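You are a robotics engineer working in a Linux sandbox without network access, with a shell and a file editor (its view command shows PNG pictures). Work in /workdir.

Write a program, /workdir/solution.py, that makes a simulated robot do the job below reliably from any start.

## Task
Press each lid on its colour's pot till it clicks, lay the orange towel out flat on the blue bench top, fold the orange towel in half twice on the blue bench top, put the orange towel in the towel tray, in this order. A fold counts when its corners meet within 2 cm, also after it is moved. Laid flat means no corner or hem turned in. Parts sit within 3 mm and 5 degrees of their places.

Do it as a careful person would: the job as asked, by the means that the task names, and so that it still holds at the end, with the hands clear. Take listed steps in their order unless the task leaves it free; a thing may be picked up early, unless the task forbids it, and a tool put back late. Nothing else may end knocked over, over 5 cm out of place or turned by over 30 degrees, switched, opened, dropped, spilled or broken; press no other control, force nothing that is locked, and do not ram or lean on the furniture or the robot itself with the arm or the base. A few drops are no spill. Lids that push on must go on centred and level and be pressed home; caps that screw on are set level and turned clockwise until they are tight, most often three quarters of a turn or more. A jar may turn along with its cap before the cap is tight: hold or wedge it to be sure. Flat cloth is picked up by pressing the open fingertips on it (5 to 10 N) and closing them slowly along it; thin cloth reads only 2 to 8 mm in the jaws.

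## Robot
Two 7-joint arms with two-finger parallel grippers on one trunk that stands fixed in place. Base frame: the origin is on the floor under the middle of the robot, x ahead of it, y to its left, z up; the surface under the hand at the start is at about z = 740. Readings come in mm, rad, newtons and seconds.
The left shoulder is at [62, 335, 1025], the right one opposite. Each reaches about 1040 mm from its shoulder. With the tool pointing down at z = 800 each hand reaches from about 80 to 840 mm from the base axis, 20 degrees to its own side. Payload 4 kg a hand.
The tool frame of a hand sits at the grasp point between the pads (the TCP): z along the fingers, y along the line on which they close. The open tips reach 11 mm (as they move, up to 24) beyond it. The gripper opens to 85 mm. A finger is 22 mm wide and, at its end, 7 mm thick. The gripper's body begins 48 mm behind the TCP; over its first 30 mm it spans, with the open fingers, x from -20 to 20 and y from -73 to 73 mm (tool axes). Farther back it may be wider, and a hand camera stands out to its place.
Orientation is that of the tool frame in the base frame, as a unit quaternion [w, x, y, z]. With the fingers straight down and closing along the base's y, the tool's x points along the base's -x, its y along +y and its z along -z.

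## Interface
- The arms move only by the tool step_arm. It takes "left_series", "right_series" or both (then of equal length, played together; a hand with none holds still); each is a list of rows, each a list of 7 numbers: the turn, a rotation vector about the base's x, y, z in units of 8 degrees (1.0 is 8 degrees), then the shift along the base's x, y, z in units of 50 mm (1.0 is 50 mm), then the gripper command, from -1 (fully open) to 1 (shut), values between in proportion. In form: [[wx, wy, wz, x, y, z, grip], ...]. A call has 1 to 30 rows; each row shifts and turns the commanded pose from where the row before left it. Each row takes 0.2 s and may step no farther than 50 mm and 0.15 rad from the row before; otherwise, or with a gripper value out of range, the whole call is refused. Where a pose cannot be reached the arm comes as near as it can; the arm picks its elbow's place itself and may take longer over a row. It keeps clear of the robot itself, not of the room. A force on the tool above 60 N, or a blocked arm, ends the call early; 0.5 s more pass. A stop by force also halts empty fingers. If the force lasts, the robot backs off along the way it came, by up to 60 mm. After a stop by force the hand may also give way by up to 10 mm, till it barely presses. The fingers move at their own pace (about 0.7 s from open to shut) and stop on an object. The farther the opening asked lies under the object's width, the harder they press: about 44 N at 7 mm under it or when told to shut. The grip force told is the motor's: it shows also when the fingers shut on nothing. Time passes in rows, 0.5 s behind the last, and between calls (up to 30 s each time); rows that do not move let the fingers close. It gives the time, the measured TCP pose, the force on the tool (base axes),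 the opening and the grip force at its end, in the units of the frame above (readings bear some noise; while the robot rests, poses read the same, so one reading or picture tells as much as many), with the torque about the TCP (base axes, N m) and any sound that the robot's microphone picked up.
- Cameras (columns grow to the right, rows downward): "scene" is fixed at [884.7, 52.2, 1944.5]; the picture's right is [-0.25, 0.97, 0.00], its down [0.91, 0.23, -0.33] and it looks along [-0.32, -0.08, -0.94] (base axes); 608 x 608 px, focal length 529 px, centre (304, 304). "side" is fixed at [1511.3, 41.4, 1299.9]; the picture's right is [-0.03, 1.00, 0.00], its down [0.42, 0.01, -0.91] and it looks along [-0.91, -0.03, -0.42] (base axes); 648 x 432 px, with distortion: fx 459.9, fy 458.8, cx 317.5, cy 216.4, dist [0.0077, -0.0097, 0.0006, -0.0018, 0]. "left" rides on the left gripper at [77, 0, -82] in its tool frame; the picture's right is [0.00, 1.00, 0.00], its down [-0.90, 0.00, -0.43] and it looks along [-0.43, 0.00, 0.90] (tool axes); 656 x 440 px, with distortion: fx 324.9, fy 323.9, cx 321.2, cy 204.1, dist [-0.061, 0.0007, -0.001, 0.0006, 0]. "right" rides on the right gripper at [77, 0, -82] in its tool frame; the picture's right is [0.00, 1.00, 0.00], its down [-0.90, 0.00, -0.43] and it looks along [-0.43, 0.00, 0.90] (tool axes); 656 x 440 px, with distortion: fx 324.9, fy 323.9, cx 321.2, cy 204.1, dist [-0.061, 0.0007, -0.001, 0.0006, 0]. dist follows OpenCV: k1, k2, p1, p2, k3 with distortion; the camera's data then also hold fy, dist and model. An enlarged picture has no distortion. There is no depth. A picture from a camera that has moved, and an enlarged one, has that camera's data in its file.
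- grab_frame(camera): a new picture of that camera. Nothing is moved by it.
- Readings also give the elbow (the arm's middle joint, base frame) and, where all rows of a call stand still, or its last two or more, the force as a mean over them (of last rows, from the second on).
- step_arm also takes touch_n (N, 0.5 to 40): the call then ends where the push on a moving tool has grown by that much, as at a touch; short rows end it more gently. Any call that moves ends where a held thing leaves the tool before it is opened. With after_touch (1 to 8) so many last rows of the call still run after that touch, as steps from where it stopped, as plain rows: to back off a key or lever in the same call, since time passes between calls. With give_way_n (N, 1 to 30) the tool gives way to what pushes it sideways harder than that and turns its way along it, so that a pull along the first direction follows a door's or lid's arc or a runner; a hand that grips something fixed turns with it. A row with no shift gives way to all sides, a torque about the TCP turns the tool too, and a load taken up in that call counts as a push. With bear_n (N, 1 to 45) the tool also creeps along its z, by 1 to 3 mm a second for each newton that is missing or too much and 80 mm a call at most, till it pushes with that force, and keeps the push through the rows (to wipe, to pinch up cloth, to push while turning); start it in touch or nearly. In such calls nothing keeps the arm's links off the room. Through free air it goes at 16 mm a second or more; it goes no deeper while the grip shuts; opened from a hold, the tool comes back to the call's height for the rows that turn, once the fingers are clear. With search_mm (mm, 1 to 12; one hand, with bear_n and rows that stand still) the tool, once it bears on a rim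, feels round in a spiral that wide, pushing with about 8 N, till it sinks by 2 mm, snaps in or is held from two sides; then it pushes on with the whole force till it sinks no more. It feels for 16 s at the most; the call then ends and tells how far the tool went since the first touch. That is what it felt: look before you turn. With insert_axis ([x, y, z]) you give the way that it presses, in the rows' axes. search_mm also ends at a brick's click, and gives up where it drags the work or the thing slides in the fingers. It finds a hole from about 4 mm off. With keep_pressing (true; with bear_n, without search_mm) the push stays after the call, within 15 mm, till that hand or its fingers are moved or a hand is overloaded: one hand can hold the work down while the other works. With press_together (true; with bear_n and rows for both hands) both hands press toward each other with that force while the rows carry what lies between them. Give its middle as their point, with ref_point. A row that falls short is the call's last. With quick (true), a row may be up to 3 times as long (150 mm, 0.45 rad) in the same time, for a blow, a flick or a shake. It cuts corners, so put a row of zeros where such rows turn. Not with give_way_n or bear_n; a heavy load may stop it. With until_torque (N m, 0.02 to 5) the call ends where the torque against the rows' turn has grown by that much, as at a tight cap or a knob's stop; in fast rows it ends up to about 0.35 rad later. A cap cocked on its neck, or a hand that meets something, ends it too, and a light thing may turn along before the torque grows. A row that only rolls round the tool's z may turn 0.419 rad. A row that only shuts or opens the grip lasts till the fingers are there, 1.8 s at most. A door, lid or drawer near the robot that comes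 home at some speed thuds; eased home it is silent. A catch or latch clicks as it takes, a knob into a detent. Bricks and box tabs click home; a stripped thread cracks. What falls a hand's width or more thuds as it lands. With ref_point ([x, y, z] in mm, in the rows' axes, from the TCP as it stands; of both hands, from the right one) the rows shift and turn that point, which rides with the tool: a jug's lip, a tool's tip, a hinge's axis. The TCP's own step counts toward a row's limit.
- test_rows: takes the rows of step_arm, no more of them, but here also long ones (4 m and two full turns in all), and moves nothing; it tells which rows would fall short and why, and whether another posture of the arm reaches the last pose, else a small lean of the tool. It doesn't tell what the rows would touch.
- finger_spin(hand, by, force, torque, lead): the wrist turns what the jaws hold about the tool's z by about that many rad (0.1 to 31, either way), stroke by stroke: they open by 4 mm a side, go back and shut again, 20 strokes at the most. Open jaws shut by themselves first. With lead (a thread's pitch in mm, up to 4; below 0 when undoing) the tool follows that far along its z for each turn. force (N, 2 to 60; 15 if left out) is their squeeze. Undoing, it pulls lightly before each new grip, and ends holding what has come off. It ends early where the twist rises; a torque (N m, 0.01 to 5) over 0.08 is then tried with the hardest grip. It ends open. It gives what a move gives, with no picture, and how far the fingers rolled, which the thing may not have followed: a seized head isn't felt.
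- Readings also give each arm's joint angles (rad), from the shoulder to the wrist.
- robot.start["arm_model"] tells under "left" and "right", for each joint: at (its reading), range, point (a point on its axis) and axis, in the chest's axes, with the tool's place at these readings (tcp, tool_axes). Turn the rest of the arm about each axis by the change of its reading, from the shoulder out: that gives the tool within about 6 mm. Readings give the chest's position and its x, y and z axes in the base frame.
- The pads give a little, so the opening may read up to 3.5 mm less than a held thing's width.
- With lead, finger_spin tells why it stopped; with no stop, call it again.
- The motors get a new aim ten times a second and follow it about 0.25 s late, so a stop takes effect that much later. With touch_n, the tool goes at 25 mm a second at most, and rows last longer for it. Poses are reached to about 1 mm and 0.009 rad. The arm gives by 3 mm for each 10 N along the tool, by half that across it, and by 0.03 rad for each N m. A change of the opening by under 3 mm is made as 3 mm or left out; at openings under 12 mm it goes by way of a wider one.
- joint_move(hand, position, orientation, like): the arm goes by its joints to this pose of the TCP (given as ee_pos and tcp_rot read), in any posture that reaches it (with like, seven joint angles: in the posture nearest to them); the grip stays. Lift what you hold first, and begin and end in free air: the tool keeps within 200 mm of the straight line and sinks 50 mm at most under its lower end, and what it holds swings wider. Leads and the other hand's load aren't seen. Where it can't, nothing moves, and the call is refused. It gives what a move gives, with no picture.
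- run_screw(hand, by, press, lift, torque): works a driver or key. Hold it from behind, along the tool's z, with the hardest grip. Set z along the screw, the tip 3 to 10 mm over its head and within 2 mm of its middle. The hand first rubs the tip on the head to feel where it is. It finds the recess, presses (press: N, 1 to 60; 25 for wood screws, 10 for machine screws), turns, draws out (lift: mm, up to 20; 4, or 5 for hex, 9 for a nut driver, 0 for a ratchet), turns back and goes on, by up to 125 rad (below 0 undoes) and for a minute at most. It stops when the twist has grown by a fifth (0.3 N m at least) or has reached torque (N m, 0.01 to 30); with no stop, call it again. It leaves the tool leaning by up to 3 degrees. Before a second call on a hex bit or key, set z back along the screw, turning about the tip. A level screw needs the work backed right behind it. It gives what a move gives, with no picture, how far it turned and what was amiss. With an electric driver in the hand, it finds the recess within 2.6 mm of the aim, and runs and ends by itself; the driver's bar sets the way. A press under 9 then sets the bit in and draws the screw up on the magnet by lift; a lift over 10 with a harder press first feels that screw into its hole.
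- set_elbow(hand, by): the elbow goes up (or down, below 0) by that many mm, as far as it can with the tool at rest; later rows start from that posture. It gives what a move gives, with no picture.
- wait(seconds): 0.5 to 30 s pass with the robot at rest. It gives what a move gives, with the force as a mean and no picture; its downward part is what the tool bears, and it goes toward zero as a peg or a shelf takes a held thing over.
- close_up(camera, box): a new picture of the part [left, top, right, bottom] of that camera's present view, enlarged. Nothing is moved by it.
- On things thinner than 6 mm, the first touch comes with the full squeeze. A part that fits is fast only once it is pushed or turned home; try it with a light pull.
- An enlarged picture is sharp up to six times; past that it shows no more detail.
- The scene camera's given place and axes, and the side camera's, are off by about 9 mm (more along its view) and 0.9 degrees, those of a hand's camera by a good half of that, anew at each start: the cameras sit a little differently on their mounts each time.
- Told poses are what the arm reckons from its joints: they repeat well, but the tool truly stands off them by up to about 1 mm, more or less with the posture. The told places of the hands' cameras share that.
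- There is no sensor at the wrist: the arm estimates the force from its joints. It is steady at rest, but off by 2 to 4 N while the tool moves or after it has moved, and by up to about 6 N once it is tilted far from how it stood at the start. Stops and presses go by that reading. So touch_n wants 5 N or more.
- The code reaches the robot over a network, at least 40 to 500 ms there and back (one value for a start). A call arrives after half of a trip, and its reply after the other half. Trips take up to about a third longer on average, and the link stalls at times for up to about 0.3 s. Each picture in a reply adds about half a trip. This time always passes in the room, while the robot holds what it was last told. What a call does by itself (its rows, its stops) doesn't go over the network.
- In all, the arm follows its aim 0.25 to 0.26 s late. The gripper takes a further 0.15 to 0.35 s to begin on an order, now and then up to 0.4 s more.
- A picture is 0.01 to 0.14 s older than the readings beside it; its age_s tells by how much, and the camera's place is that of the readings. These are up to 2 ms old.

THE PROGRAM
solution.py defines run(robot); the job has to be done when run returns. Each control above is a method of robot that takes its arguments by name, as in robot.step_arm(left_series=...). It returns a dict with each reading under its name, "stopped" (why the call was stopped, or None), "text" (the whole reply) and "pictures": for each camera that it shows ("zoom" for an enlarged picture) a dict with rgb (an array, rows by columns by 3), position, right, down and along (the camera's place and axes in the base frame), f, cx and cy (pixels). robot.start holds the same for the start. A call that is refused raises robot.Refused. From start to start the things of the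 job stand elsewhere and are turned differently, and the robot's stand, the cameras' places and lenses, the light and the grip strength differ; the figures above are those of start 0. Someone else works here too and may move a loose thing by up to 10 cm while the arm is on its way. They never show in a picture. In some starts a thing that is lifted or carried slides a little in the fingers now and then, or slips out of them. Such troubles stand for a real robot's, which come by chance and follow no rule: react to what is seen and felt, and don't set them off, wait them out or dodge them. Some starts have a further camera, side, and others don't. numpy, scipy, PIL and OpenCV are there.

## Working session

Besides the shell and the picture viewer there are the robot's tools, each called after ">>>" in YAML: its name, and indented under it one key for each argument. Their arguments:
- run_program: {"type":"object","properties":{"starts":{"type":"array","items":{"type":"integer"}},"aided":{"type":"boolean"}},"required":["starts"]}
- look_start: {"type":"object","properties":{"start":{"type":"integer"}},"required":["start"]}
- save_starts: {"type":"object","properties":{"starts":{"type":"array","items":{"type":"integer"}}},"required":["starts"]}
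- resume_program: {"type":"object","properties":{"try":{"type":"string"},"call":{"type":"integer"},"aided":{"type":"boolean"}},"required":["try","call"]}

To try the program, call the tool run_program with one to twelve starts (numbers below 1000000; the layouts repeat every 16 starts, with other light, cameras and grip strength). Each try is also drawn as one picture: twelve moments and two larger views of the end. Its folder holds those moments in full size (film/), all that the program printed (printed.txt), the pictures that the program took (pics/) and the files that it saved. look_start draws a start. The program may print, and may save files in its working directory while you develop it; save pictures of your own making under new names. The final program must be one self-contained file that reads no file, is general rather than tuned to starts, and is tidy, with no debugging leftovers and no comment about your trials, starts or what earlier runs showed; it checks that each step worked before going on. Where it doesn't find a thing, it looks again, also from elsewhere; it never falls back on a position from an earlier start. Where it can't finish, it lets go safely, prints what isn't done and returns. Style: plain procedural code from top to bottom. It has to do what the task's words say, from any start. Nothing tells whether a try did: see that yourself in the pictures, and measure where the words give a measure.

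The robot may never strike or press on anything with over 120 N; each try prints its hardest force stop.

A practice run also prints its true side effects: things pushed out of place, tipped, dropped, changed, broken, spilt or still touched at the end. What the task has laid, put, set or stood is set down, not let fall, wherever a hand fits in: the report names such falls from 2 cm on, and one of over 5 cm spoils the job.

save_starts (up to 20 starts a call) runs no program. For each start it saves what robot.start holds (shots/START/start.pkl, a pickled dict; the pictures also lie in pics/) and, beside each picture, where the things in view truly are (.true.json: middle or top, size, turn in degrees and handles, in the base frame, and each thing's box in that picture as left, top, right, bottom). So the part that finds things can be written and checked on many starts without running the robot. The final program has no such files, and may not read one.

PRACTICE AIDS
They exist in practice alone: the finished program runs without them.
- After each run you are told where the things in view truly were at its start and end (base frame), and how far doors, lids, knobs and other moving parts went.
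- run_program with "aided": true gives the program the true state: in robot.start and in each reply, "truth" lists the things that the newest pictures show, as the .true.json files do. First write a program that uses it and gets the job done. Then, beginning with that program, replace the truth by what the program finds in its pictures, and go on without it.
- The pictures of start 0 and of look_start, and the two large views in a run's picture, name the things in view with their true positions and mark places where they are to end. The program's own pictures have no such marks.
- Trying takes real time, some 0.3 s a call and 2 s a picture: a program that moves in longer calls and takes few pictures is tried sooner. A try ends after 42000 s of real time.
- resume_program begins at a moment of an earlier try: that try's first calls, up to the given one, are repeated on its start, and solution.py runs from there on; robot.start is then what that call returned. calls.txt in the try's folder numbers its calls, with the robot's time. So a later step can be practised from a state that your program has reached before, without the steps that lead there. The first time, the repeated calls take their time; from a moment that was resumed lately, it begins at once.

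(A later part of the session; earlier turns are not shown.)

```bash
cd /workdir && wc -l src/*.py && cat src/10_motion.py src/20_seeing.py
```

```text
  228 src/10_motion.py
   76 src/20_seeing.py
  273 src/30_lids.py
  110 src/35_bench.py
  186 src/40_towelsight.py
  287 src/50_handling.py
  223 src/60_spread.py
  237 src/70_fold.py
   24 src/90_run.py
 1644 total
"""Caps the four paint pots, then spreads the towel, folds it twice and lays it in the tray.

Lengths are in mm and angles in degrees, in the base frame. A pose of a hand is an array of seven:
the place of its TCP (3), the lean of its fingers toward x and y (2), its yaw and its opening.
"""
import cv2
import numpy as np
from scipy.optimize import least_squares
from scipy.spatial.transform import Rotation

HANDS = ("left", "right")
SIDE = {"left": 1, "right": -1}
OTHER = {"left": "right", "right": "left"}
SHOULDER = {"left": np.array([62.0, 335.0, 1025.0]), "right": np.array([62.0, -335.0, 1025.0])}
UPPER_ARM, FOREARM, HAND_LENGTH = 421.0, 314.0, 310.0
FINGERS_DOWN = np.diag([-1.0, 1.0, -1.0])
CAMERA_PLACE = np.array([77.0, 0.0, -82.0])
SIGHT_LINE = np.array([-0.391, 0.0, 0.921])   # through a hand camera's picture, a little above its middle
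UP = np.array([0.0, 0.0, 1.0])
BENCH = 740.0
OPEN, FINGER_WIDTH = 85.0, 22.0

state = {}   # the robot, its latest reply, and what has been found out about the room
aim = {}     # the pose that each hand was last brought to
mount = {}   # how each hand camera sits off its told place: a shift and a turn in tool axes


class Trouble(Exception):
    """The job cannot go on."""


# ---------------------------------------------------------------- geometry

def length(vector):
    return float(np.linalg.norm(vector))


def unit(vector):
    return np.asarray(vector, float) / max(length(vector), 1e-9)


def heading(angle):
    return np.array([np.cos(np.radians(angle)), np.sin(np.radians(angle))])


def left_of(direction):
    return np.array([-direction[1], direction[0]])


def angle_of(vector):
    return float(np.degrees(np.arctan2(vector[1], vector[0])))


def wrap(angle, period=360):
    return (angle + period / 2) % period - period / 2


def bearing(hand, place):
    """The direction from the hand's shoulder to a place."""
    return angle_of(np.asarray(place)[:2] - SHOULDER[hand][:2])


def pose(place, z, yaw, opening, lean=(0, 0)):
    return np.array([place[0], place[1], z, lean[0], lean[1], yaw, opening], float)


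def shifted(old, shift=(0, 0, 0), opening=None):
    new = old.copy()
    new[:len(shift)] += shift
    if opening is not None:
        new[6] = opening
    return new


def tool_axes(at):
    lean = Rotation.from_rotvec([at[4], -at[3], 0], degrees=True)
    return (lean * Rotation.from_euler("z", at[5], degrees=True)).as_matrix() @ FINGERS_DOWN


def tip_reach(opening):
    """How far the fingertips stand beyond the TCP."""
    return np.sqrt(57.15 ** 2 - (opening / 2 - 6) ** 2) - 32.85


def within_reach(hand, at):
    """Whether the arm gets there with its elbow up, neither stretched out nor too bent at the wrist."""
    fingers = tool_axes(at)[:, 2]
    wrist = at[:3] - HAND_LENGTH * fingers - SHOULDER[hand]
    far = length(wrist)
    if not 260 < far < 712:
        return False
    bend = np.arccos((FOREARM ** 2 + far ** 2 - UPPER_ARM ** 2) / (2 * FOREARM * far))
    rise = np.arctan2(wrist[2], length(wrist[:2])) - bend
    forearm = np.append(unit(wrist[:2]) * np.cos(rise), np.sin(rise))
    return forearm @ fingers > np.cos(np.radians(103))


def leant_out(hand, at):
    """The pose with its fingers leant away from the shoulder, or toward it, as far as reaching it takes."""
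    outward = heading(bearing(hand, at))
    for lean in sorted(range(-30, 80, 2), key=abs):
        new = shifted(at, [0, 0, 0, *(lean * outward)])
        if within_reach(hand, new):
            return new
    return at


# ---------------------------------------------------------------- motion

def reading(hand, name):
    return np.array(state["reply"][hand + "_" + name], float)


def measured_axes(hand):
    return Rotation.from_quat(np.roll(reading(hand, "tcp_rot"), -1)).as_matrix()


def adopt_measured_pose(hand):
    axes = measured_axes(hand)
    lean = unit(axes[:2, 2]) * np.degrees(np.arccos(np.clip(-axes[2, 2], -1, 1)))
    upright = Rotation.from_rotvec([-lean[1], lean[0], 0], degrees=True).as_matrix() @ axes
    yaw = aim[hand][5] + wrap(angle_of(-upright[:, 0]) - aim[hand][5])
    aim[hand] = np.array([*reading(hand, "ee_pos"), *lean, yaw, aim[hand][6]])


def row_between(old, new):
    turn = Rotation.from_matrix(tool_axes(new) @ tool_axes(old).T).as_rotvec(degrees=True)
    grip = np.clip(1 - 2 * new[6] / OPEN, -1, 1)
    return [round(float(value), 6) for value in (*(turn / 8), *((new[:3] - old[:3]) / 50), grip)]


def move(*legs, step=45.0, **options):
    """Moves through the legs and tells whether the end was reached.

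    A leg is a dict of poses by hand. It may also set its own "step" a row, or its least number of "rows".
    """
    hands = [hand for hand in HANDS if any(hand in leg for leg in legs)]
    track = [{hand: aim[hand] for hand in hands}]
    for leg in legs:
        start = track[-1]
        change = {hand: leg.get(hand, start[hand]) - start[hand] for hand in hands}
        rows = max(max(length(way[:3]) / leg.get("step", step), (length(way[3:5]) + abs(way[5])) / 8)
                   for way in change.values())
        rows = max(leg.get("rows", 1), int(np.ceil(rows - 1e-6)))
        for row in range(1, rows + 1):
            track.append({hand: shifted(start[hand], way[:6] * row / rows, start[hand][6] + way[6])
                          for hand, way in change.items()})
    state["told"] = ""
    for first in range(0, len(track) - 1, 30):
        part = track[first:first + 31]
        series = {hand + "_series": [row_between(old[hand], new[hand]) for old, new in zip(part, part[1:])]
                  for hand in hands}
        state["reply"] = state["robot"].step_arm(**series, **options)
        state["told"] += state["reply"]["text"]
        aim.update(part[-1])
        cut_short = bool(state["reply"]["stopped"]) or "out of reach" in state["reply"]["text"]
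        if cut_short:
            break
    for hand in hands:
        adopt_measured_pose(hand)
    return not cut_short


def set_opening(hands, opening):
    move({hand: shifted(aim[hand], opening=opening) for hand in hands})


def swing_to(hand, at):
    """Goes to a pose in free air by the joints, which also brings the elbow up."""
    posture = [-np.radians(bearing(hand, at)), 0.45, 0.0, 1.5, 0.0, 1.2, 0.0]
    orientation = np.roll(Rotation.from_matrix(tool_axes(at)).as_quat(), 1)
    try:
        state["reply"] = state["robot"].joint_move(
            hand=hand, position=at[:3].tolist(), orientation=orientation.tolist(), like=posture)
    except state["robot"].Refused:
        return False
    aim[hand] = shifted(at, opening=aim[hand][6])
    adopt_measured_pose(hand)
    return length(aim[hand][:3] - at[:3]) < 10


def raise_elbow(hand):
    try:
        state["reply"] = state["robot"].set_elbow(hand=hand, by=200)
    except state["robot"].Refused:
        pass


def travel(hand, to, height=870.0):
    """Takes an empty hand to a pose, crossing the bench at a safe height; tells whether it got there."""
    def raised(at):
        return leant_out(hand, shifted(at, [0, 0, max(0.0, height - at[2])]))

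    def cross():
        return move(*[{hand: raised(at)} for at in (aim[hand], to) if at[2] < height - 1], {hand: to})

    if cross():
        return True
    for arm in HANDS:
        raise_elbow(arm)
    if cross():
        return True
    move({hand: shifted(aim[hand], [0, 0, max(0.0, 930 - aim[hand][2])])})
    above = raised(shifted(to, [0, 0, max(0.0, 930 - to[2])]))
    return swing_to(hand, above) and move({hand: to})


def rest_pose(hand):
    place = SHOULDER[hand][:2] + [330, SIDE[hand] * 220]
    return pose(place, 1000, bearing(hand, place) + 180, OPEN)


def park(hand):
    if length(aim[hand][:3] - rest_pose(hand)[:3]) > 30:
        travel(hand, rest_pose(hand))


def take_over(robot):
    """Starts both arms off from their resting places with the elbows up."""
    state.clear()
    state.update(robot=robot, reply=robot.start, told="", twist={})
    for hand in HANDS:
        aim[hand] = pose((0, 0), 0, 180, OPEN)
        mount[hand] = np.zeros(6)
        adopt_measured_pose(hand)
    for hand in HANDS:
        if not swing_to(hand, rest_pose(hand)):
            park(hand)


# ---------------------------------------------------------------- seeing

def view_pose(hand, target, distance, turn=0.0):
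    """The pose whose camera looks at a point from that distance, as steeply as the arm's reach lets it."""
    outward = bearing(hand, target)
    for extra in range(0, 60, 3):
        lean = 23 * heading(outward + turn) + extra * heading(outward)
        at = pose((0, 0), 0, outward + 180 + turn, OPEN, lean)
        at[:3] = target - tool_axes(at) @ (CAMERA_PLACE + distance * SIGHT_LINE)
        if within_reach(hand, at):
            break
    return at


def snap(hand):
    """A picture from the hand's camera, with the camera's place and axes put right."""
    move({hand: aim[hand]})
    picture = state["robot"].grab_frame(camera=hand)["pictures"][hand]
    tool = measured_axes(hand)
    told_axes = np.column_stack([picture["right"], picture["down"], picture["along"]])
    smooth = cv2.GaussianBlur(picture["rgb"], (0, 0), 0.8).astype(np.float32) / 255
    return {
        "hand": hand, "tool": tool, "rgb": smooth, "hsv": cv2.cvtColor(smooth, cv2.COLOR_RGB2HSV),
        "place": np.array(picture["position"]) + tool @ mount[hand][:3],
        "axes": Rotation.from_rotvec(tool @ mount[hand][3:]).as_matrix() @ told_axes,
        "lens": np.array([[picture["f"], 0, picture["cx"]],
                          [0, picture.get("fy", picture["f"]), picture["cy"]], [0, 0, 1]], float),
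        "distortion": np.array(picture.get("dist", np.zeros(5)), float)}


def look(hand, place, z, distance, turn=0.0):
    travel(hand, view_pose(hand, np.array([place[0], place[1], z]), distance, turn))
    return snap(hand)


def on_level(view, pixels, z):
    """Where the rays through these pixels meet the level z."""
    flat = cv2.undistortPoints(np.reshape(pixels, (-1, 1, 2)).astype(float), view["lens"], view["distortion"])
    rays = np.column_stack([flat[:, 0], np.ones(len(flat))]) @ view["axes"].T
    return view["place"][:2] + rays[:, :2] * (z - view["place"][2]) / np.minimum(rays[:, 2:], -0.05)


def to_pixels(view, points):
    local = (np.reshape(points, (-1, 3)) - view["place"]) @ view["axes"]
    flat = local[:, :2] / np.maximum(local[:, 2:], 1.0)
    square = np.minimum((flat ** 2).sum(1, keepdims=True), 3.0)
    k1, k2, p1, p2, k3 = view["distortion"]
    bent = flat * (1 + square * (k1 + square * (k2 + square * k3)) + 2 * flat @ [[p2], [p1]]) + square * [p2, p1]
    return bent * np.diag(view["lens"])[:2] + view["lens"][:2, 2]


def sample(view, image, points):
    """The values of an image of this view at some points of the room."""
    columns, rows = np.round(to_pixels(view, points)).astype(int).T
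    return image[rows.clip(0, image.shape[0] - 1), columns.clip(0, image.shape[1] - 1)]


def outlines(mask, least_area):
    found = cv2.findContours(mask.astype(np.uint8), cv2.RETR_EXTERNAL, cv2.CHAIN_APPROX_NONE)[0]
    return [outline[:, 0] for outline in found if cv2.contourArea(outline) > least_area]


def tinted(hsv, hue, spread, least_saturation):
    return (np.abs(wrap(hsv[..., 0] - hue)) < spread) & (hsv[..., 1] > least_saturation) & (hsv[..., 2] > 0.1)


def fit_circle(points):
    """Centre, radius and scatter of the circle through some points."""
    middle = points.mean(0)
    offsets = points - middle
    terms = np.column_stack([2 * offsets, np.ones(len(points))])
    centre = middle + np.linalg.lstsq(terms, (offsets ** 2).sum(1), rcond=None)[0][:2]
    radii = np.linalg.norm(points - centre, axis=1)
    return centre, radii.mean(), radii.std()
```

```bash
cd /workdir && cat src/30_lids.py src/35_bench.py
```

```text
# ---------------------------------------------------------------- pots and lids

PAINTS = {"red": (1, 10, 0.42), "yellow": (50, 12, 0.55), "green": (110, 30, 0.35), "purple": (270, 28, 0.35)}
POT_TOP, PAINT_RADIUS = BENCH + 46, 17.9
LID_MIDDLE, LID_RADIUS = BENCH + 9, 24.5
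LID_SINK = 6.2   # a lid that has come down this far from its pot's top sits over the rim all round
POT_SIDE_SPOTS = [(480, -420), (720, -420), (420, -620), (650, -620), (450, -220), (720, -220)]


def discs(view, colour, z, radius, tolerance):
    """Centres of the round patches of a colour that would have about that radius at the level z."""
    mask = tinted(view["hsv"], *PAINTS[colour]).astype(np.uint8)
    centres = []
    for outline in outlines(cv2.morphologyEx(mask, cv2.MORPH_OPEN, np.ones((3, 3))), 120):
        centre, size, scatter = fit_circle(on_level(view, outline, z))
        if abs(size / radius - 1) < tolerance and scatter < 0.055 * radius:
            centres.append(centre)
    return centres


def ring(place, radius, z):
    return [np.append(place + radius * heading(angle), z) for angle in range(0, 360, 15)]


def open_pots(view, colour):
    """Centres of the patches of paint of a colour; the white rim round them tells them from lids."""
    def saturation(centre, radius):
        return np.median(sample(view, view["hsv"][..., 1], ring(centre, radius, POT_TOP)))

    return [centre for centre in discs(view, colour, POT_TOP, PAINT_RADIUS, 0.13)
            if saturation(centre, PAINT_RADIUS + 3) < 0.62 * saturation(centre, 5)]


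def lid_at(view, colour, place):
    """Whether a lid's colour shows all round a place on the bench."""
    return sample(view, tinted(view["hsv"], *PAINTS[colour][:2], 0.2), ring(place, 17, BENCH + 12)).mean() > 0.8


def nearest(places, to, within):
    close = [place for place in places if length(place - to) < within]
    return min(close, key=lambda place: length(place - to)) if close else None


def note_lids(view):
    """Remembers the lids that lie on the bench in this view; gives those seen."""
    seen = {}
    for colour in PAINTS:
        for centre in discs(view, colour, LID_MIDDLE, LID_RADIUS + 0.7, 0.09):
            if all(length(centre - pot) > 45 for pot in state["pots"].values()):
                seen[colour] = centre
    state["lids"].update(seen)
    return seen


def find_pots():
    pots = state["pots"]
    for turn in (0, 70, -70):
        for spot in POT_SIDE_SPOTS:
            view = look("right", spot, POT_TOP, 420, turn)
            for colour in PAINTS:
                for centre in open_pots(view, colour):
                    pots.setdefault(colour, centre)
            if len(pots) == len(PAINTS):
                return
    raise Trouble("not all pots were found")


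def calibrate(hand, viewpoints):
    """Finds how a hand's camera sits on its mount by looking at the open pots from several sides.

    The right hand also measures where the pots stand; the left one takes their places as given.
    """
    colours = list(PAINTS)
    pots = np.array([state["pots"][colour] for colour in colours])
    sightings = []
    for count, (offset, distance, turn) in enumerate(viewpoints, 1):
        view = look(hand, pots.mean(0) + offset, POT_TOP, distance, turn)
        for index, colour in enumerate(colours):
            centre = nearest(open_pots(view, colour), pots[index], 35)
            if centre is not None:
                sightings.append((index, view, np.append(centre, POT_TOP) - view["place"]))
        if count >= 5 and len(sightings) >= 16:
            break
    if len(sightings) < 6:
        raise Trouble(f"the {hand} camera does not see the pots")

    def misfit(guess):
        misses = [guess[:3] / 20, guess[3:6] * 40, guess[6:] * (0.001 if hand == "right" else 10)]
        for index, view, ray in sightings:
            place = view["place"] + view["tool"] @ guess[:3]
            ray = Rotation.from_rotvec(view["tool"] @ guess[3:6]).apply(ray)
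            hit = place + ray * (POT_TOP - place[2]) / ray[2]
            misses.append(hit[:2] - pots[index] - guess[6:].reshape(-1, 2)[index])
        return np.concatenate(misses)

    best = least_squares(misfit, np.zeros(6 + pots.size), x_scale="jac", loss="soft_l1").x
    note('calib', hand, len(sightings), np.round(best[:3], 1), np.round(np.degrees(best[3:6]), 2), 'rms', misfit(best)[14:].std().round(2), np.round(pots + best[6:].reshape(-1, 2), 1).tolist())  #dev
    mount[hand] = best[:6]
    state["pots"] = dict(zip(colours, pots + best[6:].reshape(-1, 2)))


def survey():
    state.update(pots={}, lids={})
    find_pots()
    calibrate("right", [((0, -70), 190, -90), ((0, 40), 260, -80), ((0, 0), 380, 0), ((0, -40), 230, 90),
                        ((0, 70), 190, 80), ((70, 0), 220, 40), ((-70, 0), 220, -40)])
    for spot in POT_SIDE_SPOTS[:2]:
        note_lids(look("right", spot, BENCH, 430))
    park("right")
    move({"right": shifted(aim["right"], [-100, -60, 0])})
    calibrate("left", [((0, 0), 330, 0), ((0, 20), 230, -50), ((0, 0), 280, 60), ((-40, 30), 200, 10),
                       ((60, 30), 260, -20), ((0, 60), 300, 30), ((-60, 0), 320, -60)])
    park("left")


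def find_lid(colour):
    """Looks round until the lid is seen on the bench: where it lay last, then all over this side."""
    spots = [state["lids"].pop(colour)] if colour in state["lids"] else []
    for turn in (0, 70, -70):
        for spot in spots + POT_SIDE_SPOTS:
            if colour in note_lids(look("right", spot, BENCH, 430, turn)):
                return
    raise Trouble(f"the {colour} lid was not found")


def lid_grip(colour):
    """The pose that takes a lid by its rim with the most room for the fingers.

    A far lid is reached by leaning about the closing line, which keeps it level between the pads.
    """
    lid = state["lids"][colour]
    pots = np.array(list(state["pots"].values()))
    middle, along = pots.mean(0), np.linalg.svd(pots - pots.mean(0))[2][0]
    rack = [(middle + along * way, 32, 42) for way in np.arange(-140, 141, 20)]
    others = [(place, LID_RADIUS, 42) for name, place in state["lids"].items() if name != colour]
    obstacles = rack + others + [(pot, LID_RADIUS + 8, 68) for pot in pots]
    choices = []
    for turn in range(-90, 91, 10):
        yaw = bearing("right", lid) + 180 + turn
        closing, across = heading(yaw + 90), heading(yaw + 180)
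        room = min(length(np.maximum(np.abs([(place - lid) @ closing, (place - lid) @ across]) - [span, 11], 0))
                   - radius for place, radius, span in obstacles)
        for lean in range(0, 46, 3):
            at = pose(lid, BENCH + 2.5 + 11 * np.sin(np.radians(lean)), yaw, 64, lean * across)
            at[:3] -= tool_axes(at)[:, 2] * tip_reach(2 * LID_RADIUS)
            if within_reach("right", at) and within_reach("right", shifted(at, [0, 0, 90])):
                choices.append((min(room, 15) - 0.3 * lean - 0.02 * abs(turn), at))
                break
    if not choices:
        raise Trouble(f"the {colour} lid is out of reach")
    return max(choices, key=lambda choice: choice[0])[1]


def holds_lid():
    return abs(reading("right", "gripper_width") - 2 * LID_RADIUS + 1) < 4


def pick_lid(colour):
    """Takes a lid off the bench; gives the pose it was taken in, or None."""
    if colour not in state["lids"]:
        find_lid(colour)
    for _ in range(4):
        expected = state["lids"][colour]
        travel("right", shifted(lid_grip(colour), [0, 0, 90], OPEN))
        if colour not in note_lids(snap("right")):
            if not any(colour in note_lids(look("right", expected, BENCH, 240, turn)) for turn in (60, -60)):
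                find_lid(colour)
        if length(state["lids"][colour] - expected) > 15:
            continue
        grip = lid_grip(colour)
        note('lid', colour, np.round(state['lids'][colour], 1), np.round(grip, 1))  #dev
        travel("right", shifted(grip, [0, 0, 24]), height=grip[2] + 70)
        if lid_at(snap("right"), colour, state["lids"][colour]):
            break
    else:
        return None
    move({"right": grip}, step=5, touch_n=7)
    if reading("right", "ee_pos")[2] < grip[2] + 4:
        set_opening(["right"], 0)
        if holds_lid():
            return grip
        set_opening(["right"], grip[6])
    move({"right": shifted(aim["right"], [0, 0, 90])})
    return None


def heard_click():
    return any("heard" in line and ("snap" in line or "click" in line) for line in state["told"].splitlines())


def bring_lid(colour, grip):
    """Carries the held lid over its pot; gives the pose that has it level with the pot's top, or None."""
    lid, pot = state["lids"][colour], state["pots"][colour]
    turn = wrap(bearing("right", pot) - bearing("right", lid))
    spin = Rotation.from_euler("z", turn, degrees=True).as_matrix()[:2, :2]
    seat = pose(pot + spin @ (grip[:2] - lid), grip[2] + POT_TOP - BENCH, grip[5] + turn, 0, spin @ grip[3:5])
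    lifted = shifted(aim["right"], [0, 0, POT_TOP - BENCH + 12])
    if not (move({"right": lifted}, {"right": shifted(seat, [*(45 * heading(seat[5])), 14])}, step=30) and holds_lid()):
        return None
    seen = nearest(open_pots(snap("right"), colour), pot, 120)
    note('pot', colour, np.round(pot, 1), seen)  #dev
    if seen is not None and length(seen - pot) > 3:
        seat = shifted(seat, seen - pot)
        state["pots"][colour] = seen
    seat = shifted(seat, inject(colour))  #dev
    arrived = move({"right": shifted(seat, [0, 0, 12])}, {"right": shifted(seat, [0, 0, 3])}, step=15)
    return seat if arrived and holds_lid() else None


def seat_lid(seat):
    """Lowers the lid onto its pot, and feels round on the rim if need be; tells whether it sank over the rim."""
    move({"right": shifted(seat, [0, 0, -12])}, step=2, touch_n=6)
    deep_enough = max(seat[2], aim["right"][2] - 0.5) - LID_SINK
    if aim["right"][2] > deep_enough and not heard_click():
        move({"right": aim["right"], "rows": 2}, bear_n=10, search_mm=4, insert_axis=[0, 0, -1])
    note('seated', round(seat[2] - aim['right'][2], 1), np.round(aim['right'][:2] - seat[:2], 1))  #dev
    return heard_click() or aim["right"][2] < deep_enough


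def put_lid_back(grip):
    above, near, down = ({"right": shifted(grip, [0, 0, rise], 0)} for rise in (POT_TOP - BENCH + 16, 18, -3))
    move({"right": shifted(aim["right"], [0, 0, 20])}, above, near, step=25)
    move(down, step=3, touch_n=6)


def press_lid_home(colour):
    """Presses the middle of a seated lid with the shut fingertips, harder and harder; tells whether it clicked."""
    pot = state["pots"][colour]
    on_top = pose(pot, POT_TOP + 5 + tip_reach(0), bearing("right", pot) + 180, 0)
    if not travel("right", shifted(on_top, [0, 0, 30]), height=on_top[2] + 30):
        return False
    set_opening(["right"], 0)
    move({"right": shifted(on_top, [0, 0, 8])}, step=15)
    move({"right": shifted(on_top, [0, 0, -3])}, step=3, touch_n=6)
    for _ in range(10):
        if heard_click() or reading("right", "ft_force")[2] > 47:
            break
        if not move({"right": shifted(aim["right"], [0, 0, -3])}, step=1.5):
            break
    clicked = heard_click()
    move({"right": shifted(on_top, [0, 0, 60])})
    return clicked


def cap_pot(colour):
    """Puts a lid on its pot and presses it till it clicks; a lid that does not seat is set down and taken afresh."""
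    for _ in range(6):
        grip = pick_lid(colour)
        if grip is None:
            continue
        seat = bring_lid(colour, grip)
        seated = seat is not None and seat_lid(seat)
        clicked = seated and heard_click()
        if not seated and holds_lid():
            put_lid_back(grip)
        set_opening(["right"], grip[6])
        move({"right": shifted(aim["right"], [0, 0, 45 if seated else 90])})
        if seated and (clicked or press_lid_home(colour) or press_lid_home(colour)):
            del state["lids"][colour]
            return
    raise Trouble(f"the {colour} lid did not click onto its pot")


def cap_pots():
    survey()
    for colour in PAINTS:
        cap_pot(colour)
    park("right")
def inject(colour):  #dev
    if not state.get('inject') or colour in state.setdefault('injected', []): return [0, 0]  #dev
    state['injected'].append(colour); way = state['inject'] * heading(np.random.default_rng().uniform(0, 360)); note('inject', np.round(way, 1)); return way  #dev


# ---------------------------------------------------------------- the free strip of bench

TRAY_RIM, TRAY_HALF = BENCH + 35, np.array([150.0, 120.0])
RACK_HALF = np.array([152.0, 30.0])
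PLAN_ORIGIN, PLAN_SHAPE = np.array([150, -650]), (900, 1400)


def disc_kernel(radius):
    return cv2.getStructuringElement(cv2.MORPH_ELLIPSE, (2 * radius + 1, 2 * radius + 1))


def look_down(hand, place, distance):
    """A view from straight above a place, its long side along x and the fingers out of the way."""
    park(OTHER[hand])
    target = place + [0, SIDE[hand] * distance / 10]
    return look(hand, target, BENCH, distance, -SIDE[hand] * 90 - bearing(hand, target))


def redrawn(view, z):
    """The level z of a view as seen from above at 1 mm a cell, rows along x and columns along y."""
    rows, columns = (size // 5 for size in PLAN_SHAPE)
    cells = np.stack(np.mgrid[:rows, :columns], -1) * 5 + 2 + PLAN_ORIGIN
    pixels = to_pixels(view, np.dstack([cells, np.full((rows, columns), z)])).reshape(rows, columns, 2)
    return cv2.remap(view["rgb"], cv2.resize(pixels.astype(np.float32), PLAN_SHAPE[::-1]), None, cv2.INTER_LINEAR)


def largest_outline(mask, least_area):
    """The places round the largest patch of a redrawn view."""
    return max(outlines(mask, least_area), key=cv2.contourArea, default=np.zeros((0, 2)))[:, ::-1] + 1.0 * PLAN_ORIGIN


def box_round(points):
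    """Centre, long axis (pointing ahead) and sizes of the smallest rectangle round some points."""
    centre, sizes, angle = cv2.minAreaRect(points.astype(np.float32))
    return np.array(centre), heading(wrap(angle + 90 * (sizes[0] < sizes[1]), 180)), np.sort(sizes)[::-1]


def tones(rgb):
    """How much bluer and how much lighter than the bench each cell is."""
    red, green, blue = np.moveaxis(np.log(rgb + 0.02), -1, 0)
    lit = rgb.max(-1) > 0.2
    bench = lit & (np.abs(blue - red - np.percentile((blue - red)[lit], 75)) < 0.08)
    return blue - red - np.median((blue - red)[bench]), green - np.median(green[bench])


def find_tray(spots):
    """Looks down on these spots till it has the white tray squarely below the camera."""
    for distance in (520, 440):
        for spot in spots:
            for _ in range(3):
                blueness, lightness = tones(redrawn(look_down("left", spot, distance), TRAY_RIM))
                white = (np.abs(blueness + 0.39) < 0.31) & (lightness > np.maximum(-0.05, 0.2 + blueness))
                outline = largest_outline(cv2.morphologyEx(white.astype(np.uint8), cv2.MORPH_OPEN, disc_kernel(1)), 15000)
                if len(outline) == 0:
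                    break
                centre, along, sizes = box_round(outline)
                note('tray', np.round(centre), round(angle_of(along)), np.round(sizes))  #dev
                if length(centre - spot) < 100 and np.abs(sizes - 2 * TRAY_HALF).max() < 14:
                    state["tray"] = (centre, along, TRAY_HALF)
                    return
                spot = centre
    raise Trouble("the tray was not found")


def find_near_edge():
    """Where the blue of the bench begins, coming from the robot."""
    for back in (60, 140, 0):
        spot = np.array([state["rack"][0][0] - back, state["middle"]])
        blueness, lightness = tones(redrawn(look_down("left", spot, 480), BENCH))
        column = int(spot[1] - PLAN_ORIGIN[1])
        blue = ((np.abs(blueness) < 0.14) & (lightness > -0.5))[:, column - 150:column + 50].mean(1) > 0.6
        first = np.argmax(np.convolve(blue, np.ones(12), "valid") == 12)
        if 0 < first < state["rack"][0][0] - RACK_HALF[0] - PLAN_ORIGIN[0] + 10:
            return float(PLAN_ORIGIN[0] + first)
    raise Trouble("the bench's edge was not found")


def tray_spots():
    return [state["rack"][0] + offset for offset in ((70, 660), (70, 900), (300, 660), (70, 420), (300, 900))]


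def find_free_strip():
    """Finds the strip between the pots' rack and the tray, and the bench's near edge."""
    pots = np.array(list(state["pots"].values()))
    state["rack"] = (pots.mean(0), np.linalg.svd(pots - pots.mean(0))[2][0], RACK_HALF)
    find_tray(tray_spots())
    bounds = [centre[1] + way * (half @ np.abs(along[::-1]))
              for (centre, along, half), way in ((state["rack"], 1), (state["tray"], -1))]
    state["middle"], state["half width"] = np.mean(bounds), np.ptp(bounds) / 2
    state["near"] = find_near_edge()
    note('strip', state['near'], np.round(bounds))  #dev


def strip_place(depth, aside=0.0):
    """A place on the free strip, that far in from the near edge."""
    return np.array([state["near"] + depth, state["middle"] + aside])


def outside(box, place):
    """How far a place is outside the rack or the tray; below 0 inside."""
    centre, along, half_sizes = state[box]
    beyond = np.abs([(place - centre) @ along, (place - centre) @ left_of(along)]) - half_sizes
    return length(np.maximum(beyond, 0)) + min(beyond.max(), 0)


def room_at(place):
    """How far a place is from the rack, the tray's walls and the near edge."""
    return min(place[0] - state["near"] + 12, outside("rack", place), abs(outside("tray", place) + 3) - 3)
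```

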